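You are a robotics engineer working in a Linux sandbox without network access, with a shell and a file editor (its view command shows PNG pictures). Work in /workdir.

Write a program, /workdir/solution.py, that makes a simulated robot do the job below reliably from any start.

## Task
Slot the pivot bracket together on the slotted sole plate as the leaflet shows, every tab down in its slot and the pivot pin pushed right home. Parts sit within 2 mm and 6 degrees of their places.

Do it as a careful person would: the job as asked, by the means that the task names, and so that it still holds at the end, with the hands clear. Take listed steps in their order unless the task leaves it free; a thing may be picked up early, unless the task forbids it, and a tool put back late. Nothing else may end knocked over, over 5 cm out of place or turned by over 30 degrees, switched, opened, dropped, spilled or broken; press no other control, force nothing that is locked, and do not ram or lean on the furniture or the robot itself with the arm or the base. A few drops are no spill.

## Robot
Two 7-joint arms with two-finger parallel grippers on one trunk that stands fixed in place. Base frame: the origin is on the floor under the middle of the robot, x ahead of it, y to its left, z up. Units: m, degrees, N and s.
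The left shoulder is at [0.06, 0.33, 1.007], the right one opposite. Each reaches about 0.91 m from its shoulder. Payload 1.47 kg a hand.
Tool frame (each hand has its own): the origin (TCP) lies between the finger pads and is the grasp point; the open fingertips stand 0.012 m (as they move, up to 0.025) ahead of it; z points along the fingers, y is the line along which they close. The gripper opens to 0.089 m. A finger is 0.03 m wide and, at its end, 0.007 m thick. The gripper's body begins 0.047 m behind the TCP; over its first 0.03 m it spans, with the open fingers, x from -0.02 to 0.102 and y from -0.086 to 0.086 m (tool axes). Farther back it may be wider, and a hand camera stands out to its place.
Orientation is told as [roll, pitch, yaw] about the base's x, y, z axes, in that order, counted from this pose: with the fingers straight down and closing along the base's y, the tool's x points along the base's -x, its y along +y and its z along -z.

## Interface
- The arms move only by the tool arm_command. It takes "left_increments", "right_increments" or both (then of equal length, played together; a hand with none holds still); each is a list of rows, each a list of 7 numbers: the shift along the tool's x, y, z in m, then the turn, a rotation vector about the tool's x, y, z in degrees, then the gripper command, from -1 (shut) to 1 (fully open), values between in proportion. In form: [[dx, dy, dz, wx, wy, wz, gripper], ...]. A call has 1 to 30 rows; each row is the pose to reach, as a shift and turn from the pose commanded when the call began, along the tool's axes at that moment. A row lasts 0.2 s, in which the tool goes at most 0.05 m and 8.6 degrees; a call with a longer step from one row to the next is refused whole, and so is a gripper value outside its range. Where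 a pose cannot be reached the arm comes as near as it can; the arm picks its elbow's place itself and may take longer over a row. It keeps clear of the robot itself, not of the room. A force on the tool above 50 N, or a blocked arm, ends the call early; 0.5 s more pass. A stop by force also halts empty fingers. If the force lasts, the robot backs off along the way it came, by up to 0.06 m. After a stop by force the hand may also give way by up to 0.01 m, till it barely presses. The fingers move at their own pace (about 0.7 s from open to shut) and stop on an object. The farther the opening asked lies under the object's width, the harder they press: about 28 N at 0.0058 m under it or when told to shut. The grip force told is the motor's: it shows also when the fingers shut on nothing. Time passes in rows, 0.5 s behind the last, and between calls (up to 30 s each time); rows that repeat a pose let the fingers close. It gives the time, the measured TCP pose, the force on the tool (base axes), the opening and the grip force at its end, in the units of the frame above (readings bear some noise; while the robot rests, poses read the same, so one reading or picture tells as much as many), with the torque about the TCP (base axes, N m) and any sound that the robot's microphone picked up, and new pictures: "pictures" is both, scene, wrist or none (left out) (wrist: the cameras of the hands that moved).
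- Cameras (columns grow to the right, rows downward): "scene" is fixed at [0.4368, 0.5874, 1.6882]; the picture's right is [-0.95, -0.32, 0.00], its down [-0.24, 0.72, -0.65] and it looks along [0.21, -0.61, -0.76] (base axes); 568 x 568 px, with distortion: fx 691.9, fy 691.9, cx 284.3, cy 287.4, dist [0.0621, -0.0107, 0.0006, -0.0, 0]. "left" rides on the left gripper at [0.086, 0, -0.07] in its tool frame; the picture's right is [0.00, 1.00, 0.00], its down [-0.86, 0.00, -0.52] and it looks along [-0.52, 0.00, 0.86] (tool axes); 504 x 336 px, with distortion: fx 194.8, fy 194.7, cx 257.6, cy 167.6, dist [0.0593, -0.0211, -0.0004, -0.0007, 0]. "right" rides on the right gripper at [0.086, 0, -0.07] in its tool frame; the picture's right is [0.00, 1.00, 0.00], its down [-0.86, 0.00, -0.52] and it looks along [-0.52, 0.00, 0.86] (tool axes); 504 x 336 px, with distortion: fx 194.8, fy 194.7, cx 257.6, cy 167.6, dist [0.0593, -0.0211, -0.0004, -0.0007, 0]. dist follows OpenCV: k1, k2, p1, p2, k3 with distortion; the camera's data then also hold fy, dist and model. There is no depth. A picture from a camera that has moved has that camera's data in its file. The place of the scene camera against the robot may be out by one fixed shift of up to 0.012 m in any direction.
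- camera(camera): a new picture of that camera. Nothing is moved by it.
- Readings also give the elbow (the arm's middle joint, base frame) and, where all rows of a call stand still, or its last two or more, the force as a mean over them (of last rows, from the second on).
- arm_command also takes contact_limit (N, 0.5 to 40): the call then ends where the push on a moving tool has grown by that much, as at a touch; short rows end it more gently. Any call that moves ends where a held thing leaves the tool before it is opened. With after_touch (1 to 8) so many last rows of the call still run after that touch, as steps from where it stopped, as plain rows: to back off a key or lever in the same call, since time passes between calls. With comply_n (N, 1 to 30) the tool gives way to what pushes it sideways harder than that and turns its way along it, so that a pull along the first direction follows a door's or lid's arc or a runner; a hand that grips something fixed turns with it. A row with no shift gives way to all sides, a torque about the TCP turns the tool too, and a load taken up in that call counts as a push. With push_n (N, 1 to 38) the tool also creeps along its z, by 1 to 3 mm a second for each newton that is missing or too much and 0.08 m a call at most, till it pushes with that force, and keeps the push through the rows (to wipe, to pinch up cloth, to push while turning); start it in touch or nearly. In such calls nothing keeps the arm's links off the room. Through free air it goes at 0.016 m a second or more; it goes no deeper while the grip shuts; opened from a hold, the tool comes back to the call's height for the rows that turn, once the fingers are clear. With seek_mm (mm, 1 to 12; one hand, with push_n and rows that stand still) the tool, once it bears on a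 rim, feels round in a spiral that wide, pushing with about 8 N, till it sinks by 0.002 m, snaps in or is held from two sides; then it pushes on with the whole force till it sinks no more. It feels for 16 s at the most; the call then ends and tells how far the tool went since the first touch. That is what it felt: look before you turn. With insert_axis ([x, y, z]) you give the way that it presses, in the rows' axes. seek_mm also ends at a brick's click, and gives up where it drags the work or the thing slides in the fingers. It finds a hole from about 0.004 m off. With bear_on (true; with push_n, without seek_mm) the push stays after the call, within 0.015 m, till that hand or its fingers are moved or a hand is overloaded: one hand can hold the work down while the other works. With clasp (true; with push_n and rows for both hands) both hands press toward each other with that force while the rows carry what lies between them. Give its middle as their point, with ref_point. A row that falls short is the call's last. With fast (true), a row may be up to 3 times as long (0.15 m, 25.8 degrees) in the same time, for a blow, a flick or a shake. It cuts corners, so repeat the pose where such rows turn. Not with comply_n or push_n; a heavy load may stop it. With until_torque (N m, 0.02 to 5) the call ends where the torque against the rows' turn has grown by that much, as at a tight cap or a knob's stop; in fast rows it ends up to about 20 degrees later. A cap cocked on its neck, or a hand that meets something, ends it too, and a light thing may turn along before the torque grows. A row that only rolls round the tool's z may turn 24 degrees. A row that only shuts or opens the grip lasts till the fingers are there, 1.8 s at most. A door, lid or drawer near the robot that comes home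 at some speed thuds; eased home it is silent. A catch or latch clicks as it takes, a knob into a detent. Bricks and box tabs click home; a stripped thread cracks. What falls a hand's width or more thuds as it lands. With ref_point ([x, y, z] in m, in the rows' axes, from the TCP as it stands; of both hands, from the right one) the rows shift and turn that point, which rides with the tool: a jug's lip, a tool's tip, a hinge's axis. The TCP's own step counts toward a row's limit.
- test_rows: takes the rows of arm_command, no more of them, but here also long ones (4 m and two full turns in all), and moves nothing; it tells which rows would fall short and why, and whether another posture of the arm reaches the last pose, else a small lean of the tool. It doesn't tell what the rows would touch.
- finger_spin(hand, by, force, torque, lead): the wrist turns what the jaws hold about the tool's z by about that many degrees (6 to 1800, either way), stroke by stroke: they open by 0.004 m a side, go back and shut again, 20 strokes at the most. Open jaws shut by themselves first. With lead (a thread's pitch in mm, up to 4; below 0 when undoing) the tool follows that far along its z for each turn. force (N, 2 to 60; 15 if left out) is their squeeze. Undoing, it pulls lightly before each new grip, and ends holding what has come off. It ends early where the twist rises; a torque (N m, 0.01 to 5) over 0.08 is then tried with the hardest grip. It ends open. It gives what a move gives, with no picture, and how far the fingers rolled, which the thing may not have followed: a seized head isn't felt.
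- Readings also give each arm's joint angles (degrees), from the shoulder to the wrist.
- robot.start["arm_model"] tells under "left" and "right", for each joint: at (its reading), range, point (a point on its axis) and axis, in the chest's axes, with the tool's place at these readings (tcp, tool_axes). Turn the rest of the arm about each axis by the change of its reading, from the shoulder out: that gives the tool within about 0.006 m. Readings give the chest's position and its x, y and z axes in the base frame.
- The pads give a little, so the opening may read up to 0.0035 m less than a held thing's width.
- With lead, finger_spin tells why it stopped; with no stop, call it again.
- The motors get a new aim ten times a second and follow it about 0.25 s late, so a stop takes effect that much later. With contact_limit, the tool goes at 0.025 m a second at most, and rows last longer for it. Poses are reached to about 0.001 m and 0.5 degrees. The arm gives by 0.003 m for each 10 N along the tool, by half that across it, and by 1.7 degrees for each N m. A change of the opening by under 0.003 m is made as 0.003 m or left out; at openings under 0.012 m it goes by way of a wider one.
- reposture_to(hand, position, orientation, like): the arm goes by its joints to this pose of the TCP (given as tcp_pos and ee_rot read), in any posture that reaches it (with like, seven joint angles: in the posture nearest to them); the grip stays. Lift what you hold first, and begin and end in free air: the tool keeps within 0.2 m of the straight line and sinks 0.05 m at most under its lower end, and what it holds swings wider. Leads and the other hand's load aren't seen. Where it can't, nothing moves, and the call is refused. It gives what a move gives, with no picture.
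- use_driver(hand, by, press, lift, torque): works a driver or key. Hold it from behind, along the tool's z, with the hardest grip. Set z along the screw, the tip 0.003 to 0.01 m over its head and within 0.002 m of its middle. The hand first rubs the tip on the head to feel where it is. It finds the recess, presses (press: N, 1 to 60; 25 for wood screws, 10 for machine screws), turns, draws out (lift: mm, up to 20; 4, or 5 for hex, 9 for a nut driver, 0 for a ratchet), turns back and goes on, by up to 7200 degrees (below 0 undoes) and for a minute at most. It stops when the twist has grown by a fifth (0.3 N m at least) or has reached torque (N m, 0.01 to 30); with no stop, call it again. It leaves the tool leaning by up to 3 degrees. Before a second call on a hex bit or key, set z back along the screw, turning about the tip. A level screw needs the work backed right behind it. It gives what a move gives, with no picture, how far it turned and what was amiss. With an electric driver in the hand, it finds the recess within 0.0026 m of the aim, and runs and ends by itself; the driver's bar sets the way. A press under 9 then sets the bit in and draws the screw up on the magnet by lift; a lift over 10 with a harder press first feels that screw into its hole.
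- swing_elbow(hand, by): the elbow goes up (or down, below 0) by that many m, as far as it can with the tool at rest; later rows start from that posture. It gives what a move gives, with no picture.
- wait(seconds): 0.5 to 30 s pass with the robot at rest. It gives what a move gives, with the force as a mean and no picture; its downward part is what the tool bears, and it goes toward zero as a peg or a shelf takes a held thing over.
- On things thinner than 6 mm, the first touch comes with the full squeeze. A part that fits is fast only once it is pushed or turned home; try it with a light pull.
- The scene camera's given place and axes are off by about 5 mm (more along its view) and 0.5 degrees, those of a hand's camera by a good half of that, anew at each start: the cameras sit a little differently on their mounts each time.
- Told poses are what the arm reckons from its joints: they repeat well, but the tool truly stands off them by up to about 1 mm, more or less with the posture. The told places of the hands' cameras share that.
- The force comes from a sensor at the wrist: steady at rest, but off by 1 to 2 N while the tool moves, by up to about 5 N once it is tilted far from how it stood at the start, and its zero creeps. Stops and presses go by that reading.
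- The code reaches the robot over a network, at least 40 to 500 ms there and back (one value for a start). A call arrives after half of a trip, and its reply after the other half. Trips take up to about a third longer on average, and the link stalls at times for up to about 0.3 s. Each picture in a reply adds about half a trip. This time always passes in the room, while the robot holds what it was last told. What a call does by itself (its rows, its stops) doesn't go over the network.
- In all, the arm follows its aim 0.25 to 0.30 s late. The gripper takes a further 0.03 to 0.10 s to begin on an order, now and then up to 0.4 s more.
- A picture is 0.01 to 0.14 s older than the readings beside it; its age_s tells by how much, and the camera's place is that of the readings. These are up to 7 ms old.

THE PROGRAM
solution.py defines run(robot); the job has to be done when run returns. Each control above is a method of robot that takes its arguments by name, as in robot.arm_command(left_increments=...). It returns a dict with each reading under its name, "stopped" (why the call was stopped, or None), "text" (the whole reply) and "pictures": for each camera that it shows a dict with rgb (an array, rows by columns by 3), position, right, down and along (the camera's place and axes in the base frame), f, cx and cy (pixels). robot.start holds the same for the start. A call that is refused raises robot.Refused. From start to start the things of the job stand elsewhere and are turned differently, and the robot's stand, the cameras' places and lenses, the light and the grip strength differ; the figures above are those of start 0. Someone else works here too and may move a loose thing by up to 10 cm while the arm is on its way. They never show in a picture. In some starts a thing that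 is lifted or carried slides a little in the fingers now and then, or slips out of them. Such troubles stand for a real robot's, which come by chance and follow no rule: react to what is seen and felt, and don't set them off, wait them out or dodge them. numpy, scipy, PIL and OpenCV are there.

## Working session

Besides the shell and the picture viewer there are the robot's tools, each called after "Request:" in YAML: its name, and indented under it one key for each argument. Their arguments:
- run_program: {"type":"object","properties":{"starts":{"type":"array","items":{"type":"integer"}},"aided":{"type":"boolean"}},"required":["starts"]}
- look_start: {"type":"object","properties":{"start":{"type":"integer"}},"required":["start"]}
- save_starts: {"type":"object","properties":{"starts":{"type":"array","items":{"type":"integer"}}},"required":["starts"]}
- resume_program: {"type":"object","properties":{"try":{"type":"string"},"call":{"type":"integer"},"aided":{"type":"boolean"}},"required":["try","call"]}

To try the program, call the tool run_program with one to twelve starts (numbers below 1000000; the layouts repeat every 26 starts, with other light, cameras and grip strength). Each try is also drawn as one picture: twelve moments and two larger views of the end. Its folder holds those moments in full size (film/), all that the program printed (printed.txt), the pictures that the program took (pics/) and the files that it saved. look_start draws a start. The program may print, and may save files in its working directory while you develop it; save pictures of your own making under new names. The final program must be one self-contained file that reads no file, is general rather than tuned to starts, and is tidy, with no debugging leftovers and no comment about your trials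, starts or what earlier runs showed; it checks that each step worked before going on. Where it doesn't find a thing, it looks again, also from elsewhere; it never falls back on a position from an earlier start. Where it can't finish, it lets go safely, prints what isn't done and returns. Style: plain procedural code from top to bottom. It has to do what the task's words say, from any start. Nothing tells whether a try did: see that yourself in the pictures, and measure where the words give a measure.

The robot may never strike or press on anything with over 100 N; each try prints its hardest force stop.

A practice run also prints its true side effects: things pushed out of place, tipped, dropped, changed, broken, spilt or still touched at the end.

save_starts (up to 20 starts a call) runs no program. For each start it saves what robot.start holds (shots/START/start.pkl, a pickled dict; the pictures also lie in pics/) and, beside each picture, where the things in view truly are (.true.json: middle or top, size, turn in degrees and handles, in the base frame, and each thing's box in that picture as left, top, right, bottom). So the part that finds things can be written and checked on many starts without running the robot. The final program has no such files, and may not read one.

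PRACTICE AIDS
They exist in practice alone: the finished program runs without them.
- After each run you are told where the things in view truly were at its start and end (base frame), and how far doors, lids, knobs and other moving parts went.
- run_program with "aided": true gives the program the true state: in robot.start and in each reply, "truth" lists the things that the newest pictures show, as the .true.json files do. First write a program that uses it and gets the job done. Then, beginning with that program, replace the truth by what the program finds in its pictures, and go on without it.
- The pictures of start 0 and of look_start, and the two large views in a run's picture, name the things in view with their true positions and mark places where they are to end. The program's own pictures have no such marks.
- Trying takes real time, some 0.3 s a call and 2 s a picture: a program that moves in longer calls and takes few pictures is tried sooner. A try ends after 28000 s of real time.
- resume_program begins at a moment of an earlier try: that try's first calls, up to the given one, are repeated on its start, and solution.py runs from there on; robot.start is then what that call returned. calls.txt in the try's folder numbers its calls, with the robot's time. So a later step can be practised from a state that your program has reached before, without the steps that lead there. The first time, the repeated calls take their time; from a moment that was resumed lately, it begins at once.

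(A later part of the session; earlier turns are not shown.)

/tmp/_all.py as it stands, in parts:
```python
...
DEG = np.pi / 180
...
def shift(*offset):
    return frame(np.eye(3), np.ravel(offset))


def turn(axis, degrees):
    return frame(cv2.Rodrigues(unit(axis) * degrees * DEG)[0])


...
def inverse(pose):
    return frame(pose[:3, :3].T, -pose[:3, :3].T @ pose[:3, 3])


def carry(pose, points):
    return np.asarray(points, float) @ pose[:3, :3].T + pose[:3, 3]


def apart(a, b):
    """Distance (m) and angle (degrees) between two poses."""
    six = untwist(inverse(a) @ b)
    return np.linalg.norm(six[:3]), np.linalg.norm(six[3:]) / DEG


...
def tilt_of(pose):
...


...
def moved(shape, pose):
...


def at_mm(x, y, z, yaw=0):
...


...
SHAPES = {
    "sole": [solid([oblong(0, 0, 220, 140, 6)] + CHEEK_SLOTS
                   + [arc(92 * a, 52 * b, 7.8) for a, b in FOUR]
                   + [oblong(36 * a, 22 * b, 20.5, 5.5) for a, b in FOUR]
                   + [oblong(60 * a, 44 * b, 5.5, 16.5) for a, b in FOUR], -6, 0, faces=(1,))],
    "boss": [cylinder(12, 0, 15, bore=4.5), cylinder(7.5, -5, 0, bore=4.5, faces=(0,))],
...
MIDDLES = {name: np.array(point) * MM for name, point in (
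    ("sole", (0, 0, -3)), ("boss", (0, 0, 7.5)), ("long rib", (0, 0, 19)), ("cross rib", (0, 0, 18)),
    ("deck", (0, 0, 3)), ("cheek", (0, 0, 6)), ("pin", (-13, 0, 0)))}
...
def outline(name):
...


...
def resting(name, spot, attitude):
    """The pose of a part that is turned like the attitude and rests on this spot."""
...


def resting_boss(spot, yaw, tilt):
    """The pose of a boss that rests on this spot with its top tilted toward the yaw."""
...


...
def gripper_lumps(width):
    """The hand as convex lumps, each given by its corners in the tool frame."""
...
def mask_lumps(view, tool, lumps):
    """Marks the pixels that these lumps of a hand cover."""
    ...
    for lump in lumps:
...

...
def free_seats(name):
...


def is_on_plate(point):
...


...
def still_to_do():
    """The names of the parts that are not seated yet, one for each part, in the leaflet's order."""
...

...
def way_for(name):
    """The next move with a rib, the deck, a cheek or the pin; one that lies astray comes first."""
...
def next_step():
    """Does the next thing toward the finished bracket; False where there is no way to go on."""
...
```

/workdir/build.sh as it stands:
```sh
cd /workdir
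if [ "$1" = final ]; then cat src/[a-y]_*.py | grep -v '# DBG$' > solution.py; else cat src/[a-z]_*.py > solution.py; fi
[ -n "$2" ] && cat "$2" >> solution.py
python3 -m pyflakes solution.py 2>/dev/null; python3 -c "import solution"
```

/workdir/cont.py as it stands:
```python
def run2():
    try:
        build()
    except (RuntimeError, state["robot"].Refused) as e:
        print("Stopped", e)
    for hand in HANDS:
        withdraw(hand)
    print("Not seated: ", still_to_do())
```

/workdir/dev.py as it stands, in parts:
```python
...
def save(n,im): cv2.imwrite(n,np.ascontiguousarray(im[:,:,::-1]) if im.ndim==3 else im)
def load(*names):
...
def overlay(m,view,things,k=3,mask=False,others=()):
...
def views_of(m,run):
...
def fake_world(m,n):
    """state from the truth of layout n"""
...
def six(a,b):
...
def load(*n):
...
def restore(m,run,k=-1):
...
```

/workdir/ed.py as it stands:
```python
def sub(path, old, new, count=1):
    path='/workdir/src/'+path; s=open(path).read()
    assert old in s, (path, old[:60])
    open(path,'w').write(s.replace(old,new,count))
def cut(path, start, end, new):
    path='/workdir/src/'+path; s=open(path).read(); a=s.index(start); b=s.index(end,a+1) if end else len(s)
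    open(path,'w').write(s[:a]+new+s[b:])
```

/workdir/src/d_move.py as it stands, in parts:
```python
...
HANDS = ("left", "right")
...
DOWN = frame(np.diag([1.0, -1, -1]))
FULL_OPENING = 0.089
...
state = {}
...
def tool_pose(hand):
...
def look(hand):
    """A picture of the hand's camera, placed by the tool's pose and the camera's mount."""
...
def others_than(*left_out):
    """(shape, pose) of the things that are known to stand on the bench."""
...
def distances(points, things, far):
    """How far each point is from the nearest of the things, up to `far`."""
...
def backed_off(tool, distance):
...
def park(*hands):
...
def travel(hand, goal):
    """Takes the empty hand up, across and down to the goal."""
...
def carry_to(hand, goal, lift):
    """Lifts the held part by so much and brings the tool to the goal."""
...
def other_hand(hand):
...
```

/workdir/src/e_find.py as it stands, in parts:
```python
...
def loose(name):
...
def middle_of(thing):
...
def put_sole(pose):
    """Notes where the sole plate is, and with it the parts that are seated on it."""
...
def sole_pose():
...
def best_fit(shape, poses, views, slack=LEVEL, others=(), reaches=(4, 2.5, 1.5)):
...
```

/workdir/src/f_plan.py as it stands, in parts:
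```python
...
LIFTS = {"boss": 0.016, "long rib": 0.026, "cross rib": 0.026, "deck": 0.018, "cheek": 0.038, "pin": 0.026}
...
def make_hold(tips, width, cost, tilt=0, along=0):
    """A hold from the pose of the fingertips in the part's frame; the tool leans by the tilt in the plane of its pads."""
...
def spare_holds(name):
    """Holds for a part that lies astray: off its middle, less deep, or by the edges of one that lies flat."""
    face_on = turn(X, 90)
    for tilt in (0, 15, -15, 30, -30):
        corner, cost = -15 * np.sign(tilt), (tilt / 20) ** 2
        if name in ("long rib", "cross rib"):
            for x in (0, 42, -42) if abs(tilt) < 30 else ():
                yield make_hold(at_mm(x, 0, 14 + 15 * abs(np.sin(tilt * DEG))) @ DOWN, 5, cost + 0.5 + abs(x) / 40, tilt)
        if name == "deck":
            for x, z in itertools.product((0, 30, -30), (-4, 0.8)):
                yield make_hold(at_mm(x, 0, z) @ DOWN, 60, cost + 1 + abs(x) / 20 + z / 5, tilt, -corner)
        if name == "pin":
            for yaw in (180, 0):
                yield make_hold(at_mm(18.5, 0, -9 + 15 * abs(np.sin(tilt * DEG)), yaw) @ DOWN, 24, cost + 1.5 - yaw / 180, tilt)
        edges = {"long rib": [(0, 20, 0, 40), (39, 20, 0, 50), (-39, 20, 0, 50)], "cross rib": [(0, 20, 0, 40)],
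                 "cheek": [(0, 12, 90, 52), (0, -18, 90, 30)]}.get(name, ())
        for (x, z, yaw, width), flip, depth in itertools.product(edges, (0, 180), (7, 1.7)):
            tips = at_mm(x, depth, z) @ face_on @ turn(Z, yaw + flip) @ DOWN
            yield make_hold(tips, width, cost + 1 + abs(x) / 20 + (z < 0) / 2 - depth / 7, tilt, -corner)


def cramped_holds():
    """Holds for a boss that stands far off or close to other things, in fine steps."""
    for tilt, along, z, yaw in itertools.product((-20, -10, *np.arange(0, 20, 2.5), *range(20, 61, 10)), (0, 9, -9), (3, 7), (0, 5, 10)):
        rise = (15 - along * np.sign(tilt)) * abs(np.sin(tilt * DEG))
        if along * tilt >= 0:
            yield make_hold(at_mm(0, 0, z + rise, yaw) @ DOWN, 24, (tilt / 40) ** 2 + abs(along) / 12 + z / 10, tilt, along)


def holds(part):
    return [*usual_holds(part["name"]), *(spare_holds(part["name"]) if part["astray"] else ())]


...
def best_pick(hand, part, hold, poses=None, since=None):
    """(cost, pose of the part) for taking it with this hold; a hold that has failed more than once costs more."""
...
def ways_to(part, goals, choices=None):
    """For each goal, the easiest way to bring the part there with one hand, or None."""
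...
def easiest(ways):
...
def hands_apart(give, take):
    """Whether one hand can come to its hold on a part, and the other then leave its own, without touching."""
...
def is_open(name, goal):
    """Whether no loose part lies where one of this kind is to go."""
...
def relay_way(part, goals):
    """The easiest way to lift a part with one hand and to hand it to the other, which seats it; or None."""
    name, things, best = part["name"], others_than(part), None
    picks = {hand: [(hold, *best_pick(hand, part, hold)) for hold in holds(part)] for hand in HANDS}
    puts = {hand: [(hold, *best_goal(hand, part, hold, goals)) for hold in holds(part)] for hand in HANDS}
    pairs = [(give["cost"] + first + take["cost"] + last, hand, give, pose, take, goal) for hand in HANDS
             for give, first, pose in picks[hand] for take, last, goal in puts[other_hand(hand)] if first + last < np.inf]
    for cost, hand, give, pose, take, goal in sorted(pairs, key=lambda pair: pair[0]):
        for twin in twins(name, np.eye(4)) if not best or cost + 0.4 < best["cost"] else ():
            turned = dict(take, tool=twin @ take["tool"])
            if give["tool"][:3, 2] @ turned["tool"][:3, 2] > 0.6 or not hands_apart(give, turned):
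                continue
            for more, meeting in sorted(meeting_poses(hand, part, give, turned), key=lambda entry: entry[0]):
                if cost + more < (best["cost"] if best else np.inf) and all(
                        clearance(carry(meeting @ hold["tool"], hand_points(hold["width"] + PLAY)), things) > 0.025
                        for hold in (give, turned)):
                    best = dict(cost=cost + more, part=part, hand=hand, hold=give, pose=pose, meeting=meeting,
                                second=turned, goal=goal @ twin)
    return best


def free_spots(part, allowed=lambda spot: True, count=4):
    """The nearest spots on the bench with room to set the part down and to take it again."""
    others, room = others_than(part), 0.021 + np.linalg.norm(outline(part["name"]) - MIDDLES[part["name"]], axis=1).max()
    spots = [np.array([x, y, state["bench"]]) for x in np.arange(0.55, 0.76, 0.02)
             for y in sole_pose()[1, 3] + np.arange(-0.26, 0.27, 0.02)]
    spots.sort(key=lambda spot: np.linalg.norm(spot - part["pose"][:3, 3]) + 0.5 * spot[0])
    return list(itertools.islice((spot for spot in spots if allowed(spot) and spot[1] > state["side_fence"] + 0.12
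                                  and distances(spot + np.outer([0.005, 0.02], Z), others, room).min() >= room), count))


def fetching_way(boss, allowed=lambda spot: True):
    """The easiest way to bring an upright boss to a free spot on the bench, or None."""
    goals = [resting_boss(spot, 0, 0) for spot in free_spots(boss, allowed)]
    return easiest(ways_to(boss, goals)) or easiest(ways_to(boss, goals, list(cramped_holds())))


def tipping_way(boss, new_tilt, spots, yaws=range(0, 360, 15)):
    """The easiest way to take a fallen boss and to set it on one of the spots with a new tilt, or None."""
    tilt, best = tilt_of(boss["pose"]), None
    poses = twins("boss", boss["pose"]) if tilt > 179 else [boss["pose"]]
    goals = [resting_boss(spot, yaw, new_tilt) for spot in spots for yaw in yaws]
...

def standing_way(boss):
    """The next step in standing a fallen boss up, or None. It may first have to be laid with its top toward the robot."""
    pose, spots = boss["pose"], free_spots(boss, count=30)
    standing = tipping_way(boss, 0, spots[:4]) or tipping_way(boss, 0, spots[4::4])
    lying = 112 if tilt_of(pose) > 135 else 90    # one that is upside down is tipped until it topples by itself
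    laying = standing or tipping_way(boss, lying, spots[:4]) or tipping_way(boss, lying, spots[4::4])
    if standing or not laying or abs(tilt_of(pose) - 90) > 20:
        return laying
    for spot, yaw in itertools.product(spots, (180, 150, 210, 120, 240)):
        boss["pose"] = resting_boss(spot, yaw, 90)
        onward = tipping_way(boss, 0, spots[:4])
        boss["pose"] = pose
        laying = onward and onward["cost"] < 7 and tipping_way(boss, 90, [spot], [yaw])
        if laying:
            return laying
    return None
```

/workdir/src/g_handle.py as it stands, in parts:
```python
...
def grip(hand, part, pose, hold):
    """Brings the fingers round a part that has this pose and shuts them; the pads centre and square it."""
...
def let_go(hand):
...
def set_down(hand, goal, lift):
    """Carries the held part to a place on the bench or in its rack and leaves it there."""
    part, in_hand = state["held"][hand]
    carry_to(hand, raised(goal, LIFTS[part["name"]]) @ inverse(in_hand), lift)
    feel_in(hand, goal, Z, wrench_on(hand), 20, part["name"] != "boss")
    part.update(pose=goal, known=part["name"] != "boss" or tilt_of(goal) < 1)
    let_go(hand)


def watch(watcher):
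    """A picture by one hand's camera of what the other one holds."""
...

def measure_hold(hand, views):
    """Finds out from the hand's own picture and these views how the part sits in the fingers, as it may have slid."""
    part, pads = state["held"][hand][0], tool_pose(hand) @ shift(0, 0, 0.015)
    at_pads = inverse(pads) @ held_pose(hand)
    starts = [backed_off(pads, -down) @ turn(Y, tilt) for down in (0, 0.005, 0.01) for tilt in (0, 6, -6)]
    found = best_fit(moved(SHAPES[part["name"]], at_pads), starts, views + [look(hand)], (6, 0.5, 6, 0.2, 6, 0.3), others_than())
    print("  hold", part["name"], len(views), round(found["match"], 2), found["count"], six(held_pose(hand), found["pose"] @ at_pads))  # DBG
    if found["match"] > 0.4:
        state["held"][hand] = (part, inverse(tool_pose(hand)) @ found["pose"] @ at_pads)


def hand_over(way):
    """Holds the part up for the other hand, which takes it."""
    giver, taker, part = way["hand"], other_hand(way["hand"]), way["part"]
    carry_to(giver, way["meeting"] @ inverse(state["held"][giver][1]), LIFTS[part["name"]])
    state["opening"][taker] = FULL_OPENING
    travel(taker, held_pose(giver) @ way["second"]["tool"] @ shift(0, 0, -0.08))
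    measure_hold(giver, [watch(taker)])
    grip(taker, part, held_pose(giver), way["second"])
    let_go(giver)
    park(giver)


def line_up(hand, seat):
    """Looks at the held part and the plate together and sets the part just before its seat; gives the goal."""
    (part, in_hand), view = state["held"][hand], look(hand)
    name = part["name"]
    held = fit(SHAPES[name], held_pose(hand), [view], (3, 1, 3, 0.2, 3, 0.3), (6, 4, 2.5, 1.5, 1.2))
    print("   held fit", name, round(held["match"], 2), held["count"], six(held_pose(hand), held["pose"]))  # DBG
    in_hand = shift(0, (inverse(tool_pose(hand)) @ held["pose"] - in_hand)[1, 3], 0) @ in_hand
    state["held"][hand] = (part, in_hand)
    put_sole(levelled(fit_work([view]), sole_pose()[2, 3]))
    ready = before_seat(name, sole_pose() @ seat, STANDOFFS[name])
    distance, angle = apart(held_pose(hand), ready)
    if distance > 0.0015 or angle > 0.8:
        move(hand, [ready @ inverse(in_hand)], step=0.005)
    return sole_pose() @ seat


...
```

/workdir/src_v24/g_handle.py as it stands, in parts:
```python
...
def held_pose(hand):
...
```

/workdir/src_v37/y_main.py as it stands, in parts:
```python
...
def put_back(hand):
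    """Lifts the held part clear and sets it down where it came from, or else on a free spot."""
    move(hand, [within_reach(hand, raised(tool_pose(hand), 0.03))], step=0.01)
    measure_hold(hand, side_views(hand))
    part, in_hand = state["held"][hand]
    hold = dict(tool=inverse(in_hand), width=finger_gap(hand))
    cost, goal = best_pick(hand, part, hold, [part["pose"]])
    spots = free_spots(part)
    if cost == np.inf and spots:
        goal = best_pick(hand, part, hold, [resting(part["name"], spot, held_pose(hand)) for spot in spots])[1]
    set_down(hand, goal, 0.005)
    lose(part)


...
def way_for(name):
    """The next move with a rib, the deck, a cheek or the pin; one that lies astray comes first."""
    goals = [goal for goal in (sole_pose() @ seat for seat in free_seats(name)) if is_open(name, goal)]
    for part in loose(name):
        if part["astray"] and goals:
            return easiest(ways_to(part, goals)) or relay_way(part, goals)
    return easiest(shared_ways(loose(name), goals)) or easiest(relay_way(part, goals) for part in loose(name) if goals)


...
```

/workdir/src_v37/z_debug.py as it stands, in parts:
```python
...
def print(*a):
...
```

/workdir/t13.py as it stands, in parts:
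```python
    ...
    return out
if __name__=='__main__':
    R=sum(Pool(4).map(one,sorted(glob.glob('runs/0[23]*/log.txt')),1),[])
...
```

```bash
cd /workdir; grep -v "feel\|look #\|still" runs/038_start125/log.txt | sed -n '1,32p' | cut -c1-175; grep -n "elbow swung\|   == " runs/038_start125/log.txt | head -8 | cut -c1-150
```

```text
   == long rib right [0.669 0.003 0.749] lean 0 w 0.05 cost 4.4 to [ 0.633 -0.014  0.746]
       366.7 r n3 [ 0.611 -0.065  0.95 ] e[-0.5 -0.5  0. ] a0.1 F[0.1, 0.3, -0.3] T[-0.03, -0.01, 0.0] w88.4 q7 -115 el-0.30 s0.481 q6 38 pred 37 -0.28  
       374.2 r n18 [0.653 0.044 0.82 ] e[-1.8  1.4 -0.1] a0.5 F[0.3, 0.0, 0.1] T[-0.01, 0.03, 0.01] w88.4 q7 75 el-0.19 s0.627 q6 69 pred 68 -0.18  
       375.0 r n1 [0.653 0.044 0.82 ] e[-0.1 -0.5  0.1] a0.3 F[0.1, 0.1, 0.1] T[-0.02, 0.01, 0.01] w88.4 q7 76 el-0.19 s0.627 q6 67 pred 68 -0.18  
   part fit long rib 0.84 200 [-0.32  0.51  0.08 -0.   -0.    0.05]
       376.6 r n2 [0.653 0.043 0.82 ] e[0.2 0.1 0. ] a0.0 F[0.3, 0.1, 0.1] T[-0.02, 0.04, 0.01] w62.5 q7 76 el-0.19 s0.625 q6 68 pred 67 -0.18  
       377.5 r n1 [0.653 0.044 0.805] e[ 0.   0.5 -0.3] a0.5 F[0.2, 0.1, -0.2] T[-0.02, 0.03, 0.03] w62.5 q7 76 el-0.19 s0.626 q6 67 pred 67 -0.18  
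       379.5 r n1 [0.653 0.044 0.77 ] e[0.2 0.3 0.4] a0.3 F[0.1, 0.1, 0.1] T[-0.02, 0.01, 0.02] w62.5 q7 75 el-0.19 s0.624 q6 63 pred 63 -0.18 {'contact_limit': 6} 
       381.2 r n2 [0.653 0.045 0.771] e[-0.1 -0.1 -0.2] a0.0 F[-0.2, -0.3, 0.4] T[0.0, 0.05, 0.0] w50.0 q7 75 el-0.19 s0.625 q6 63 pred 63 -0.18  
   carry heights [18, 8] goal 39 via [0.64  0.032]
       383.1 r n5 [0.653 0.045 0.815] e[-0.9 -0.2 -0.3] a0.3 F[0.1, 0.0, -2.6] T[0.05, 0.07, 0.02] w50.0 q7 75 el-0.19 s0.627 q6 67 pred 68 -0.18  
       384.1 r n2 [0.64  0.032 0.817] e[ 0.5 -0.4  0. ] a0.4 F[0.0, 0.1, -2.5] T[0.03, 0.08, 0.02] w50.0 q7 68 el-0.21 s0.583 q6 51 pred 52 -0.20  
       385.1 r n2 [0.64  0.032 0.805] e[ 0.2  0.  -0.3] a0.3 F[0.3, -0.1, -2.6] T[0.07, 0.12, 0.03] w50.0 q7 68 el-0.21 s0.582 q6 50 pred 51 -0.20  
       387.4 r n8 [ 0.586 -0.04   0.81 ] e[-0.5  0.8  0.6] a0.4 F[-0.4, 0.0, -1.0] T[0.01, -0.02, 0.05] w50.0 q7 1 el-0.39 s0.457 q6 22 pred 29 -0.28  
   elbow swung 388.9 [0.2582, -0.303, 1.2282] None
       389.9 r n1 [ 0.581 -0.05   0.81 ] e[-0.1  0.1  0. ] a0.3 F[-0.1, 0.1, -1.4] T[0.07, -0.03, 0.07] w50.0 q7 -29 el-0.32 s0.458 q6 40 pred 32 -0.29  
       391.1 r n3 [ 0.581 -0.05   0.836] e[-0.3 -0.3 -0.5] a0.2 F[0.2, -0.1, -2.4] T[-0.04, 0.09, 0.04] w50.0 q7 -26 el-0.32 s0.457 q6 42 pred 34 -0.29  
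       394.7 l n15 [0.62  0.034 0.89 ] e[-0.5 -0.9  0.7] a0.3 F[-0.4, 0.1, -1.0] T[-0.09, -0.05, 0.02] w88.8 q7 -17 el0.30 s0.501 q6 50 pred 41 0.29  
  hold long rib 1 0.18 409 [ 0.4  13.63 -0.17  0.03 -0.14  6.62]
       396.7 l n2 [0.619 0.033 0.891] e[-0.1 -0.2 -0.1] a0.1 F[-0.1, -0.1, -0.6] T[-0.03, -0.02, -0.01] w16.6 q7 -17 el0.30 s0.501 q6 50 pred 41 0.29  
       397.9 l n2 [0.62  0.003 0.859] e[-0.3  0.5  0.3] a0.3 F[0.0, 0.2, -0.6] T[-0.06, -0.02, -0.01] w16.6 q7 -18 el0.29 s0.506 q6 45 pred 37 0.27  
       399.9 l n2 [ 0.62  -0.022  0.835] e[ 0.3  0.1 -0.1] a0.2 F[-0.2, 0.0, -0.9] T[-0.07, -0.03, 0.0] w16.6 q7 -18 el0.28 s0.513 q6 41 pred 34 0.26 {'contact_limit': 6} 
       401.1 l n2 [ 0.62  -0.022  0.834] e[0. 0. 0.] a0.0 F[-0.2, 0.1, -0.6] T[-0.05, -0.03, 0.0] w0.0 q7 -18 el0.28 s0.513 q6 41 pred 34 0.26  
TROUBLE 401.1 the fingers missed the long rib
       402.3 l n3 [0.62  0.01  0.866] e[-0.4  0.2 -0.3] a0.0 F[0.0, -0.1, -0.8] T[-0.04, -0.01, -0.02] w0.0 q7 -18 el0.29 s0.504 q6 45 pred 38 0.27  
       403.5 l n3 [0.62 0.01 0.95] e[ 0.7 -0.5  0.1] a0.1 F[-0.1, -0.4, -0.4] T[0.03, -0.03, -0.01] w0.0 q7 -9 el0.29 s0.514 q6 52 pred 45 0.28  
       406.7 r n3 [ 0.581 -0.05   0.866] e[ 0.2 -0.4 -0.8] a0.2 F[0.4, -0.1, -2.8] T[-0.05, 0.08, 0.03] w50.0 q7 -23 el-0.32 s0.457 q6 44 pred 37 -0.29  
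       411.6 l n17 [0.586 0.07  0.932] e[ 0.1  0.7 -1.6] a0.4 F[-0.1, 0.1, -0.7] T[-0.08, -0.04, -0.02] w88.8 q7 -111 el0.30 s0.414 q6 43 pred 26 0.31  
       415.7 l n17 [0.44 0.36 0.99] e[ 0.1  0.  -1. ] a0.2 F[-0.3, 0.3, -0.7] T[-0.03, -0.05, -0.01] w88.8 q7 0 el0.33 s0.382 q6 66 pred 66 0.33  
   sole fit 0.78 568 [-0.62  0.33  0.59 -0.07  0.01 -0.12]
  hold long rib 1 0.24 351 [-2.04  2.91 -0.34 -0.1   0.09  5.35]
   carry heights [-60, -54] goal -74 via [0.64  0.032]
1:   == long rib right [0.669 0.003 0.749] lean 0 w 0.05 cost 4.4 to [ 0.633 -0.014  0.746]
16:   elbow swung 388.9 [0.2582, -0.303, 1.2282] None
84:   == long rib right [0.67  0.005 0.749] lean 0 w 0.05 cost 4.8 to [ 0.633 -0.014  0.746]
130:   == long rib left [0.669 0.005 0.749] lean 0 w 0.05 cost 5.4 to [ 0.633 -0.014  0.746]
186:   == long rib left [0.76  0.195 0.751] lean 10 w 0.005 cost 2.6 to [ 0.641 -0.058  0.746]
219:   == cross rib left [0.61  0.195 0.751] lean 0 w 0.005 cost 1.2 to [ 0.578 -0.046  0.746]
263:   == cross rib left [0.66  0.195 0.751] lean 10 w 0.005 cost 3.0 to [ 0.696 -0.025  0.746]
328:   == deck right [ 0.67  -0.29   0.762] lean 0 w 0.06 cost 1.2 to [ 0.637 -0.036  0.786]
```

```bash
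cd /workdir; cat > q.py <<'E'
from dev import *
m=load(*'abcdefghy')
V=views_of(m,'038_start125'); ims=[]
for k,v in enumerate(V[:5]):
    print(k,v['t'],v['hand'],list(v['held']),[(t['centre'],t.get('tilt'),t.get('yaw')) for t in v['truth'] if 'long rib' in t['name'] and t['centre'][1]<0.1])
    if v['held']:
        h,(n,q)=list(v['held'].items())[0]; T=[w['tool'] for w in V[k:k+2] if w['hand']==h][0]
        print(m.carry(T@q,[0,0,.02]),m.tilt_of(T@q))
        ims.append(overlay(m,v,[(m.SHAPES[n],T@q)],k=1))
save('v/a.png',np.vstack([np.hstack(ims[:2]),np.hstack(ims[2:4])]))
E
python3 q.py; sed -n '84,100p' runs/038_start125/log.txt | cut -c1-170
```

```text
0 375.0 right [] [([0.682, 0.018, 0.748], 90, -42.0)]
1 394.7 left ['right'] [([0.608, -0.014, 0.799], 46, 32.0)]
[ 0.62 -0.04  0.82] 44.70008818504243
2 394.7 right ['right'] [([0.608, -0.014, 0.799], 46, 32.0)]
[ 0.62 -0.04  0.82] 44.70008818504243
3 411.6 left ['right'] [([0.599, -0.009, 0.823], 47, 47.0)]
[ 0.62 -0.04  0.85] 44.900087571523535
4 415.7 right ['right'] [([0.599, -0.009, 0.823], 47, 47.0)]
[ 0.62 -0.04  0.85] 44.900087571523535
   == long rib right [0.67  0.005 0.749] lean 0 w 0.05 cost 4.8 to [ 0.633 -0.014  0.746]
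       506.1 r n3 [ 0.612 -0.065  0.95 ] e[-0.3 -0.3  0.2] a0.1 F[0.3, -0.1, -0.1] T[0.01, 0.04, 0.03] w88.8 q7 -115 el-0.30 s0.481 q6 37 pred 37 -0.28  
       513.6 r n19 [0.656 0.046 0.82 ] e[-0.2 -0.3 -1.1] a0.3 F[0.3, -0.1, -0.3] T[0.0, 0.04, 0.01] w88.4 q7 78 el-0.19 s0.632 q6 71 pred 70 -0.18  
      look #17 right
   part fit long rib 0.86 201 [-0.28  0.68  0.07 -0.   -0.    0.04]
       514.9 r n2 [0.656 0.046 0.819] e[0.3 0.  0.8] a0.1 F[0.4, 0.0, 0.3] T[0.0, 0.05, 0.01] w61.4 q7 78 el-0.19 s0.633 q6 71 pred 71 -0.18  
       516.1 r n1 [0.657 0.047 0.805] e[-0.5  0.2  0.4] a0.3 F[0.4, -0.1, 0.2] T[0.01, 0.05, 0.01] w61.4 q7 78 el-0.19 s0.631 q6 68 pred 69 -0.18  
       518.1 r n2 [0.657 0.047 0.77 ] e[ 0.2 -0.  -0.2] a0.3 F[0.4, 0.0, 0.1] T[-0.01, 0.05, 0.01] w61.4 q7 78 el-0.18 s0.630 q6 65 pred 65 -0.18 {'contact_limit': 6} 
       519.3 r n2 [0.657 0.047 0.77 ] e[-0.1 -0.3 -0.6] a0.1 F[-0.5, -0.6, 1.1] T[-0.01, 0.16, 0.0] w50.0 q7 78 el-0.18 s0.630 q6 65 pred 65 -0.18  
   carry heights [18, 8] goal 40 via [0.643 0.035]
      LOST 521.1 stopped in row 5 (right hand): the held thing left the tool; the commanded pose is now the measured one None [('long rib', array([0.67 , 0.005, 0.793]))]
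TROUBLE 521.1 a part slipped out of the fingers
       522.5 r n4 [0.657 0.047 0.858] e[-0.4 -0.5  0.6] a0.0 F[0.5, -0.1, 0.1] T[0.02, 0.07, 0.01] w0.0 q7 78 el-0.19 s0.637 q6 75 pred 76 -0.18  
       524.5 r n3 [0.656 0.046 0.95 ] e[-0.2  1.3 -1.8] a0.1 F[0.3, 0.1, 0.2] T[-0.02, 0.03, 0.02] w0.0 q7 78 el-0.19 s0.639 q6 80 pred 80 -0.19  
       531.8 l n16 [0.693 0.085 0.865] e[-0.7  0.9 -0.3] a0.2 F[-0.3, 0.1, -0.8] T[-0.05, -0.04, 0.01] w88.8 q7 -19 el0.29 s0.623 q6 76 pred 69 0.28  
      look #18 left
       535.3 l n13 [ 0.605 -0.011  0.853] e[ 0.1 -0.1 -0.5] a0.2 F[-0.4, 0.2, -1.0] T[0.0, -0.11, -0.04] w88.8 q7 39 el0.16 s0.514 q6 42 pred 42 0.18  
```

View /workdir/v/a.png

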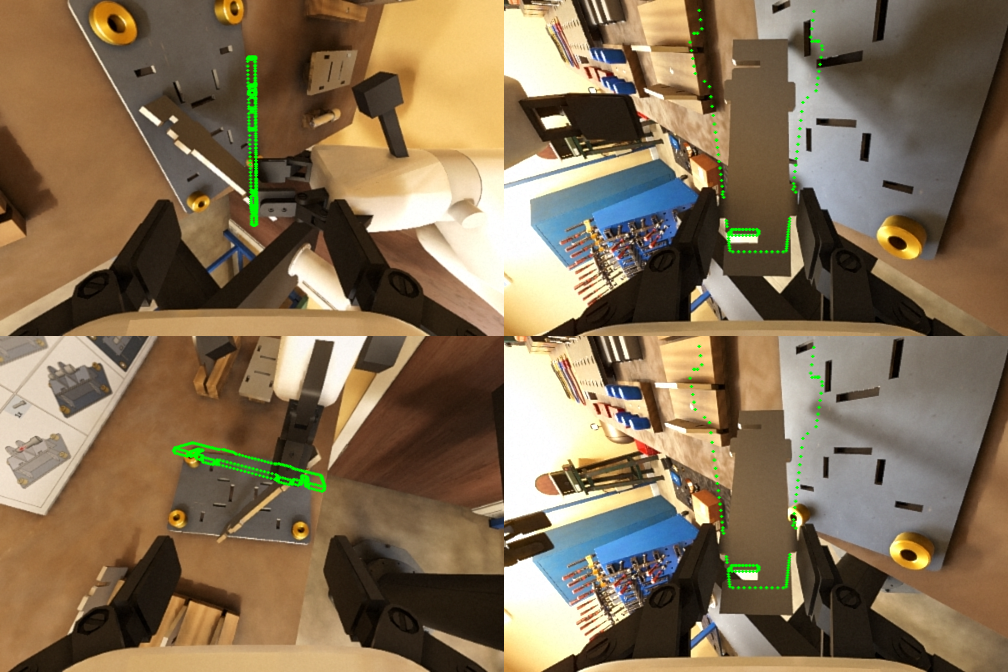

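```bash
cd /workdir; cat > q.py <<'E'
from ed import *
sub('f_plan.py','cost + 1 + abs(x) / 20 + (z < 0) / 2 - depth / 7','cost + 1 + abs(x) / 7 + (z < 0) / 2 - depth / 7')
cut('g_handle.py','def measure_hold(','def hand_over','''def measure_hold(hand, views):
    """Finds out from the hand's own picture and these views how the part sits in the fingers; whether it could be seen.

    The part may have slid down in them or pivoted between the pads.
    """
    part, pads = state["held"][hand][0], tool_pose(hand) @ shift(0, 0, 0.015)
    at_pads, views, fits = inverse(pads) @ held_pose(hand), views + [look(hand)], []
    for tilts in ((0, 6, -6), [tilt for tilt in range(-70, 71, 10) if tilt]):
        starts = [backed_off(pads, -down) @ turn(Y, tilt) for down in (0, 0.005, 0.01) for tilt in tilts]
        fits.append(best_fit(moved(SHAPES[part["name"]], at_pads), starts, views, (6, 0.5, 6, 0.2, 6, 0.3), others_than()))
        if fits[-1]["match"] > 0.5 or part["name"] == "boss":
            break
    found = max(fits, key=lambda found: found["match"] * min(1, found["count"] / 100))
    print("  hold", part["name"], len(views), round(found["match"], 2), found["count"], six(held_pose(hand), found["pose"] @ at_pads))  # DBG
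    seen = found["match"] > 0.4 and found["count"] > 70
    if seen:
        state["held"][hand] = (part, inverse(tool_pose(hand)) @ found["pose"] @ at_pads)
    return seen


''')
cut('g_handle.py','def hand_over','def line_up','''def hand_over(way):
    """Holds the part up for the other hand, which takes it."""
    giver, taker, part = way["hand"], other_hand(way["hand"]), way["part"]
    carry_to(giver, way["meeting"] @ inverse(state["held"][giver][1]), LIFTS[part["name"]])
    state["opening"][taker] = FULL_OPENING
    travel(taker, held_pose(giver) @ way["second"]["tool"] @ shift(0, 0, -0.08))
    if not measure_hold(giver, [watch(taker)]) or apart(held_pose(giver), way["meeting"])[1] > 15:
        raise RuntimeError("the %s has turned in the fingers" % part["name"])
    grip(taker, part, held_pose(giver), way["second"])
    let_go(giver)
    park(giver)


''')
E
python3 q.py; grep -h "^  hold" runs/03[5-8]*/log.txt | awk '{print $2,$3,$4,$5,$6}' | sed 's/\[.*//' | awk '{n=$1; c=$NF; mt=$(NF-1); if (mt<0.55 || c<110) print}' | head -30
cat > q.py <<'E'
from dev import *
import time
m=load(*'abcdefghy')
V=restore(m,'037_start125',46); S=m.state
p=[t for t in m.loose('long rib') if t['astray']][0]
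t=time.time(); w=m.way_for('long rib'); print(w['hand'],w['cost'],w['hold']['width'],w['hold']['tool'][:3,3]*1e3,w['second']['tool'][:3,3]*1e3,time.time()-t)
for hand in m.HANDS:
    print(hand,[(round(h['width']*1e3),round(h['tool'][0,3]*1e3),round(h['cost']+c,1)) for h in m.holds(p) for c in [m.best_pick(hand,p,h)[0]] if c<np.inf and h['width']<.045])
V=views_of(m,'038_start125'); v=V[1]; S['things']=[dict(t,tries=[]) for t in v['things']]
part=[t for t in S['things'] if t['in hand']][0]; S['held']={'right':(part,v['held']['right'][1])}
m.tool_pose=lambda h:V[2]['tool']; m.look=lambda h:V[2]
m.mask_lumps(v,V[2]['tool'],m.gripper_lumps(.05)); print(m.measure_hold('right',[v]), m.carry(m.held_pose('right'),[0,0,.02])*1e3)
E
python3 q.py
```

```text
cheek 1 0.74 65 
cheek 1 0.85 86 
cheek 1 0.72 70 
boss 1 0.7 47 
boss 1 0.6 60 
long rib 1 0.18 409
long rib 1 0.24 351
cheek 1 0.85 38 
right 8.030582240146005 0.05 [-39.  -21.2  20. ] [ 0.    0.   38.89] 1.4173221588134766
left []
right []
  hold long rib 2 0.78 390 [-12.45  30.21  -0.28  -0.26   0.34  42.22]
True [607.36 -13.99 799.58]
```

```bash
cd /workdir; python3 - <<'E'
from ed import *
sub('g_handle.py','found["match"] > 0.4 and found["count"] > 70','found["match"] > 0.4 and found["count"] > 30')
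E
cat > t14.py <<'E'
"""offline: one boss dropped along its carry; can the plan go on?  usage: t14.py seed0 seed1"""
from dev import *
import time,sys,copy
from multiprocessing import Pool
m=load(*"abcdefghy"); m.print=lambda *a:None
def case(seed,verbose=False):
    rng=np.random.default_rng(seed); n=seed%26
    fake_world(m,n); S=m.state; out=[]; drop=[rng.integers(4)]; info=[]
    def carry_out(w):
        p=w['part']
        if drop[0]==0:
            p['known']=False
            for _ in range(200):
                xy=w['pose'][:2,3]+rng.uniform(0,0.8)*(w['goal']-w['pose'])[:2,3]+rng.normal(0,0.022,2)
                tilt=rng.choice([90,90,90,90,180,0]); loc=np.abs(m.carry(m.inverse(m.sole_pose()),[*xy,0])[:2])
                on=np.all(loc<(0.105,0.065))
                pose=m.resting_boss(np.r_[xy,0.746 if on else 0.74],rng.uniform(0,360),tilt)
                if xy[0]>0.5 and m.distances(m.carry(pose,m.outline('boss'))+[0,0,.001],m.others_than(),0.01).min()>0.0005: break
            p.update(pose=pose,known=True,astray=True); info.append((np.round(xy,3).tolist(),int(tilt),round(float(np.arctan2(pose[1,2],pose[0,2])/m.DEG)),'plate' if on else 'bench',round(1e3*m.distances(m.carry(pose,m.outline('boss'))+[0,0,.007],m.others_than(p),0.05).min())))
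            out.append('DROP')
        else:
            p['pose']=w['goal']
            if 100<m.tilt_of(w['goal'])<130: p['pose']=m.resting_boss(np.r_[m.middle_of(p)[:2],0.74],np.arctan2(w['goal'][1,2],w['goal'][0,2])/m.DEG,90)
            on=m.is_on_plate(w['goal'][:3,3])
            if on: p['seat']=m.inverse(m.sole_pose())@w['goal']
            out.append('%s%d:%.1f'%('' if on else '>',m.tilt_of(w['goal']),w['cost']))
        drop[0]-=1
    def slide(route,paths):
        out.append('slide'); m.put_sole(route[-1])
    m.carry_out=carry_out; m.slide_plate=slide; t=time.time()
    while 'boss' in m.still_to_do() and len(out)<20 and m.next_step(): pass
    return seed,'boss' not in m.still_to_do(),info,' '.join(out[out.index('DROP'):] if 'DROP' in out else out),round(time.time()-t)
if __name__=='__main__':
    R=Pool(2).map(case,range(int(sys.argv[1]),int(sys.argv[2])) if len(sys.argv)==3 else map(int,sys.argv[1:]),1)
    print(sum(r[1] for r in R),'of',len(R),'max time',max(r[4] for r in R))
    for r in R:
        if not r[1] or len(sys.argv)!=3: print(*r)
E
time python3 t14.py 0 78
```

```text
Still running in the background as job /tmp/bash_jobs.1000/e8984d8895d0 (pid 8910).
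```

```bash
cat /tmp/bash_jobs.1000/e8984d8895d0/stdout /tmp/bash_jobs.1000/e8984d8895d0/stderr
```

```text
72 of 78 max time 59
7 False [([0.738, -0.035], 90, 168, 'bench', 9)] DROP 13
12 False [([0.56, 0.168], 90, -51, 'bench', 16)] DROP 0:4.8 12
22 False [([0.732, 0.065], 90, -160, 'bench', 14)] DROP 0:0.9 0:3.7 15
38 False [([0.639, -0.17], 90, -24, 'bench', 13)] DROP 0:0.8 0:0.8 0:4.8 12
44 False [([0.572, 0.169], 90, 58, 'bench', 4)] DROP 0:2.0 0:4.2 9
69 False [([0.63, -0.175], 90, 172, 'bench', 4)] DROP 0:0.5 0:1.1 0:6.6 5

real	12m6.205s
user	23m56.786s
sys	0m0.303s
```

```bash
cd /workdir; cat > q.py <<'E'
from ed import *
cut('f_plan.py','def cramped_holds(','def holds(','''def cramped_holds(tilt):
    """Holds in fine steps for a boss with this tilt that is far off or close to other things."""
    middle, on_end = shift(MIDDLES["boss"]) @ turn(Y, -tilt), tilt in (0, 180)
    grips = [(0, yaw, 24) for yaw in ((0, 5, 10) if on_end else (0, 180))] + [(-2.5, 90, 20), (-2.5, 270, 20)] * (tilt == 90)
    leans = (-20, -10, *np.arange(0, 20, 2.5 if on_end else 10), *range(20, 61, 10))
    for lean, along, depth, (x, yaw, width) in itertools.product(leans, (0, 9, -9), (4.5, 0.5) if on_end else (8, 3), grips):
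        rise = (15 - along * np.sign(lean)) * abs(np.sin(lean * DEG))
        if along * lean >= 0 and (on_end or rise < depth + 2):
            cost = (lean / 40) ** 2 + abs(along) / 12 + (8 - depth) / 10
            yield make_hold(middle @ at_mm(x, 0, rise - depth, yaw) @ DOWN, width, cost, lean, along)


''')
sub('f_plan.py','list(cramped_holds())','list(cramped_holds(0))')
cut('f_plan.py','def standing_way(',None,'''def standing_way(boss):
    """The next step in standing a fallen boss up, or None.

    One that is upside down is first tipped until it topples; one that cannot be tipped where it is, is first moved.
    """
    pose, tilt, spots = boss["pose"], round(tilt_of(boss["pose"])), free_spots(boss, count=30)
    new_tilts = [112] if tilt > 135 else [0] + [90] * (tilt != 90)
    for new_tilt in new_tilts:
        way = tipping_way(boss, new_tilt, spots[:4]) or tipping_way(boss, new_tilt, spots[4::4])
        if way:
            return way
    choices = [hold for hold in cramped_holds(tilt) if any(best_pick(hand, boss, hold)[0] < np.inf for hand in HANDS)]
    for spot, yaw in itertools.product(spots if choices else (), (180, 150, 210, 120, 240)):
        goal = boss["pose"] = resting_boss(spot, yaw, tilt)
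        onward = tipping_way(boss, new_tilts[0], spots[:4])
        boss["pose"] = pose
        way = onward and onward["cost"] < 7 and ways_to(boss, [goal], choices)[0]
        if way:
            return way
    return None
''')
E
python3 q.py; time python3 t14.py 7 12 22 38 44 69
```

```text
4 of 6 max time 83
7 True [([0.738, -0.035], 90, 168, 'bench', 9)] DROP >90:1.5 >0:5.3 0:0.8 16
12 False [([0.56, 0.168], 90, -51, 'bench', 16)] DROP >90:0.2 >90:0.1 >90:0.1 >90:0.1 >90:0.1 >90:0.1 >90:0.1 >90:0.1 >90:0.1 >90:0.1 >90:0.1 >90:0.1 >90:0.1 >90:0.1 >90:0.1 >90:0.1 79
22 False [([0.732, 0.065], 90, -160, 'bench', 14)] DROP >90:1.3 >90:0.2 >90:0.2 >90:0.2 >90:0.2 >90:0.2 >90:0.2 >90:0.2 >90:0.2 >90:0.2 >90:0.2 >90:0.2 >90:0.2 >90:0.2 >90:0.2 83
38 True [([0.639, -0.17], 90, -24, 'bench', 13)] DROP >90:1.6 >0:3.7 0:0.7 0:0.8 0:0.8 0:4.8 24
44 True [([0.572, 0.169], 90, 58, 'bench', 4)] DROP >90:3.8 >0:6.1 0:0.7 0:2.0 0:4.2 13
69 True [([0.63, -0.175], 90, 172, 'bench', 4)] DROP >90:1.6 >0:5.1 slide 0:0.5 0:0.8 0:1.0 0:6.8 17
real	2m0.521s
user	3m51.137s
sys	0m0.152s
```

```bash
cd /workdir; sed -i "s/if 100<m.tilt_of(w\['goal'\])<130:/if 80<m.tilt_of(w['goal'])<130:/" t14.py; time python3 t14.py 12 22 12 22 | sort -u
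```

```text
12 True [([0.56, 0.168], 90, -51, 'bench', 16)] DROP >90:0.2 >0:3.9 0:0.6 0:4.8 21
22 True [([0.732, 0.065], 90, -160, 'bench', 14)] DROP >90:1.3 >0:5.6 0:0.9 0:1.3 0:3.7 21
4 of 4 max time 21
real	0m41.954s
user	1m22.872s
sys	0m0.102s
```

```bash
cd /workdir; cat > q.py <<'E'
from ed import *
sub('f_plan.py','''            for x in (0, 42, -42) if abs(tilt) < 30 else ():
                yield make_hold(at_mm(x, 0, 14 + 15 * abs(np.sin(tilt * DEG))) @ DOWN, 5, cost + 0.5 + abs(x) / 40, tilt)
''','''            for x, over in itertools.product((0, 42, -42), (0, 180)) if abs(tilt) < 30 else ():
                tips = at_mm(x, 0, 20) @ turn(X, over) @ at_mm(0, 0, 15 * abs(np.sin(tilt * DEG)) - 6) @ DOWN
                yield make_hold(tips, 5, cost + 0.5 + abs(x) / 40 + over / 180, tilt)
        if name == "cheek":
            for side in (75, -75):
                yield make_hold(at_mm(0, 0, 16) @ turn(Y, side + tilt) @ DOWN, 5, 1.5)
''')
sub('f_plan.py','''    """Holds for a part that lies astray: off its middle, less deep, or by the edges of one that lies flat."""''',
'''    """Holds for a part that lies astray: off its middle, less deep, from another side, or by the edges of one that lies flat."""''')
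sub('f_plan.py','''            if give["tool"][:3, 2] @ turned["tool"][:3, 2] > 0.6 or not hands_apart(give, turned):''',
'''            if not -0.75 < give["tool"][:3, 2] @ turned["tool"][:3, 2] < 0.6 or not hands_apart(give, turned):''')
cut('f_plan.py','def free_spots(','def fetching_way','''def free_spots(part, allowed=lambda spot: True, count=4):
    """The nearest spots on the bench with room to set the part down and to take it again."""
    others, room = others_than(part), 0.035 if part["name"] == "boss" else 0.045
    spots = [np.array([x, y, state["bench"]]) for x in np.arange(0.55, 0.76, 0.02)
             for y in sole_pose()[1, 3] + np.arange(-0.26, 0.27, 0.02)]
    spots.sort(key=lambda spot: np.linalg.norm(spot - part["pose"][:3, 3]) + 0.5 * spot[0])
    return list(itertools.islice((spot for spot in spots if allowed(spot) and spot[1] > state["side_fence"] + 0.12
                                  and distances(spot + np.outer([0.005, 0.02], Z), others, room).min() >= room), count))


def free_places(part, attitude):
    """The roomiest poses in which a part can be left on the bench when it is tilted like the attitude."""
    name, others = part["name"], others_than(part)
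    places = [resting(name, spot, turn(Z, yaw) @ attitude) for spot in free_spots(part, count=60) for yaw in range(0, 360, 30)]
    points = [carry(place, outline(name)[::4]) for place in places]
    rooms = np.array([min(distances(placed, others, 0.035).min(), placed[:, 0].min() - 0.49) for placed in points])
    return [places[k] for k in np.argsort(-rooms, kind="stable")[:18] if rooms[k] > 0.012]


''')
sub('g_handle.py','''known=part["name"] != "boss" or tilt_of(goal) < 1)''','''known=part["name"] == "boss" and tilt_of(goal) < 1)''')
sub('y_main.py','''    spots = free_spots(part)
    if cost == np.inf and spots:
        goal = best_pick(hand, part, hold, [resting(part["name"], spot, held_pose(hand)) for spot in spots])[1]
''','''    if cost == np.inf:
        goal = best_pick(hand, part, hold, free_places(part, held_pose(hand)))[1]
''')
sub('y_main.py','''    """The next move with a rib, the deck, a cheek or the pin; one that lies astray comes first."""
    goals = [goal for goal in (sole_pose() @ seat for seat in free_seats(name)) if is_open(name, goal)]
    for part in loose(name):
        if part["astray"] and goals:
            return easiest(ways_to(part, goals)) or relay_way(part, goals)
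''','''    """The next move with a rib, the deck, a cheek or the pin.

    One that lies astray comes first; if it cannot be seated from where it lies, it is laid on the open bench.
    """
    goals = [goal for goal in (sole_pose() @ seat for seat in free_seats(name)) if is_open(name, goal)]
    for part in loose(name):
        if part["astray"]:
            way = goals and (easiest(ways_to(part, goals)) or relay_way(part, goals))
            if not way and not part.get("fetched"):
                part["fetched"] = True
                way = easiest(ways_to(part, free_places(part, part["pose"])))
            return way
''')
E
python3 q.py; cat > q.py <<'E'
from dev import *
import time
m=load(*'abcdefghy')
V=restore(m,'037_start116'); S=m.state
import re
print([(t['name'],t['known'],t['astray'],np.round(t['pose'][:3,3],3)) for t in S['things'] if t['name']=='cheek'])
for p in m.loose('cheek'):
  if p['astray']:
    p['known']=True; print(p['pose'])
    t=time.time(); w=m.way_for('cheek'); print(w and (w['hand'],w['cost'],w['hold']['width'],w['hold']['tool'][:3,2],'meeting' in w,w['goal'][:3,3]),time.time()-t)
    t=time.time(); G=m.free_places(p,p['pose']); w=m.easiest(m.ways_to(p,G)); print(len(G),w and (w['hand'],w['cost'],w['hold']['width'],w['hold']['tool'][:3,2],w['goal'][:3,3]),time.time()-t)
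E
python3 q.py
```

```text
[('cheek', True, True, array([ 0.62, -0.05,  0.79])), ('cheek', True, True, array([ 0.7 , -0.16,  0.77]))]
[[ 0.01 -0.72 -0.69  0.7 ]
 [ 0.    0.69 -0.72 -0.16]
 [ 1.    0.    0.01  0.77]
 [ 0.    0.    0.    1.  ]]
('right', np.float64(1.6624481237005846), 0.005, array([-0.97,  0.  , -0.26]), False, array([ 0.73, -0.14,  0.76])) 1.0939123630523682
18 ('right', np.float64(1.6624481237005846), 0.005, array([-0.97,  0.  , -0.26]), array([ 0.73, -0.14,  0.76])) 0.5527925491333008
```

```bash
cd /workdir; python3 - <<'E'
from ed import *
sub('f_plan.py','''            for side in (75, -75):
                yield make_hold(at_mm(0, 0, 16) @ turn(Y, side + tilt) @ DOWN, 5, 1.5)
''','''            for z, side in itertools.product((16, -28), (75, -75)):
                yield make_hold(at_mm(0, 0, z) @ turn(Y, side + tilt) @ DOWN, 5, 1.5)
''')
E
python3 q.py | tail -2; grep -n "look #" runs/037_start116/log.txt | tail -1; grep -n "part seen\|TROUBLE\|still" runs/037_start116/log.txt | tail -5 | cut -c1-150
```

```text
('right', np.float64(3.054865947883382), 0.005, array([-0.97,  0.  , -0.26]), True, array([ 0.64, -0.01,  0.79])) 0.9180459976196289
18 ('right', np.float64(1.654851633338757), 0.005, array([-0.97,  0.  , -0.26]), array([ 0.73, -0.14,  0.76])) 0.6967551708221436
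616:      look #112 right
530:   still cross rib 0.75 482 [-0.03  0.15  0.44 -0.27 -0.05  0.11]
531:   still cross rib 0.79 442 [-0.46 -0.05 -0.36  0.26 -0.15  0.1 ]
532:   still deck 0.76 2116 [-0.24  0.32  0.36  0.1   0.13  0.48]
546:  part seen cheek [ 0.76 -0.33] 6 3259 [0.78, 0.78, 0.78, 0.78, 0.78, 0.78, 0.78, 0.78] (977, array([ 0.764, -0.334,  0.801]), 0)
563:  part seen cheek [ 0.7  -0.16] 6 3769 [0.78, 0.78, 0.78, 0.78, 0.78, 0.78, 0.78, 0.78] (1068, array([ 0.699, -0.163,  0.765]), 90)
```

```bash
cd /workdir; sed -n '612,625p' runs/037_start116/log.txt | cut -c1-130; sed -i 's/^def run2():/def run2():\n    for t in state["things"]: t["known"] = True/' cont.py; python3 mkres.py 037_start116 112 cont.py
```

```text
      feel 2 [-0.   0.   0.6 -0.1  0.1  0.2] [0.1 0.  4.1] [-0.01  0.04 -0.  ]
   in cheek right 0 [-0.1   0.    0.64 -0.13  0.09  0.22]
       949.9 r n2 [ 0.623 -0.047  0.83 ] e[-0.2 -0.1 -0.6] a0.5 F[-0.5, 0.8, 0.4] T[-0.1, -0.06, -0.02] w16.8 q7 46 el-0.24 s0.560
       951.3 r n4 [ 0.623 -0.047  0.874] e[0.  0.2 0. ] a0.0 F[-0.3, 0.7, 0.0] T[-0.1, -0.05, -0.01] w16.8 q7 46 el-0.25 s0.565 q6
      look #112 right
   seat fit cheek 0.85 112 [ 0.14  0.2   1.25  0.34  0.16 -0.06] [np.float64(0.85), np.float64(0.42), np.float64(1.0), None]
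       953.0 r n3 [ 0.623 -0.047  0.949] e[-0.4  0.6 -0.1] a0.0 F[0.0, 0.8, 0.2] T[-0.1, 0.01, -0.02] w16.8 q7 45 el-0.25 s0.585 q
Not seated: cheek, pin
541 951.5 s camera
```

Request:
resume_program:
  try: "037_start116"
  call: 541
  aided: true

```text
start 116: the program ran to its end; ended at 1522 s after 408 calls; force stops 0; side effects: none; picture: runs/039_start116/film.png
truly, at the start (base frame, m): slotted sole plate middle [0.706, -0.028, 0.743], turned -107.0 degrees; long rib middle [0.71, 0.195, 0.771], turned -90.0 degrees; sloped cross rib middle [0.61, 0.195, 0.769], turned -90.0 degrees; round-topped cheek plate middle [0.765, -0.247, 0.799], turned -90.0 degrees; long rib middle [0.76, 0.195, 0.771], turned -90.0 degrees; sloped cross rib middle [0.66, 0.195, 0.769], turned -90.0 degrees; round-topped cheek plate middle [0.765, -0.333, 0.799], turned -90.0 degrees; narrow deck plate middle [0.67, -0.29, 0.765], turned -90.0 degrees; threaded weld boss middle [0.851, 0.026, 0.75], turned -90.0 degrees; threaded weld boss middle [0.567, 0.225, 0.75], turned 13.0 degrees; threaded weld boss middle [0.546, 0.044, 0.75], turned 4.0 degrees; threaded weld boss middle [0.616, -0.183, 0.75], turned 82.0 degrees; pivot pin middle [0.584, -0.29, 0.764], turned 0.0 degrees; orange star knob middle [0.57, 0.585, 0.754], turned 0.0 degrees; blue stop pin middle [0.587, 0.516, 0.768], turned -90.0 degrees; red spacer block middle [0.575, 0.684, 0.75], turned -90.0 degrees
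truly, at the end (base frame, m): slotted sole plate middle [0.63, -0.028, 0.743], turned -107.0 degrees; long rib middle [0.608, -0.021, 0.766], turned -107.0 degrees; sloped cross rib middle [0.612, -0.085, 0.763], turned -17.0 degrees; round-topped cheek plate middle [0.743, -0.101, 0.742], turned -14.0 degrees; long rib middle [0.651, -0.034, 0.766], turned -107.0 degrees; sloped cross rib middle [0.647, 0.03, 0.763], turned -17.0 degrees; round-topped cheek plate middle [0.623, -0.047, 0.795], turned -17.0 degrees; narrow deck plate middle [0.629, -0.028, 0.789], turned -107.0 degrees; threaded weld boss middle [0.706, 0.045, 0.751], turned -47.0 degrees; threaded weld boss middle [0.607, 0.075, 0.751], turned -48.0 degrees; threaded weld boss middle [0.552, -0.1, 0.751], turned 14.0 degrees; threaded weld boss middle [0.652, -0.131, 0.751], turned 73.0 degrees; pivot pin middle [0.584, -0.29, 0.764], turned 0.0 degrees; blue stop pin middle [0.587, 0.404, 0.768], turned -90.0 degrees; blue stop pin middle [0.587, 0.46, 0.768], turned -90.0 degrees; blue stop pin middle [0.643, 0.404, 0.768], turned -90.0 degrees
TROUBLE 1242.8 the cheek would not go in
TROUBLE 1263.8 a move was cut short (out of reach)
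  part seen cheek [ 0.73 -0.13] 6 3292 [0.81, 0.81, 0.81, 0.81, 0.81, 0.81, 0.81, 0.81] (1136, array([ 0.743, -0.098,  0.741]), 89)
TROUBLE 1397.7 a move was cut short (the elbow would meet the wall)
  part seen cheek [ 0.74 -0.1 ] 6 3251 [0.85, 0.85, 0.85, 0.85, 0.85, 0.85, 0.85, 0.85] (1113, array([ 0.743, -0.098,  0.741]), 90)
Not seated:  ['cheek', 'pin']
```

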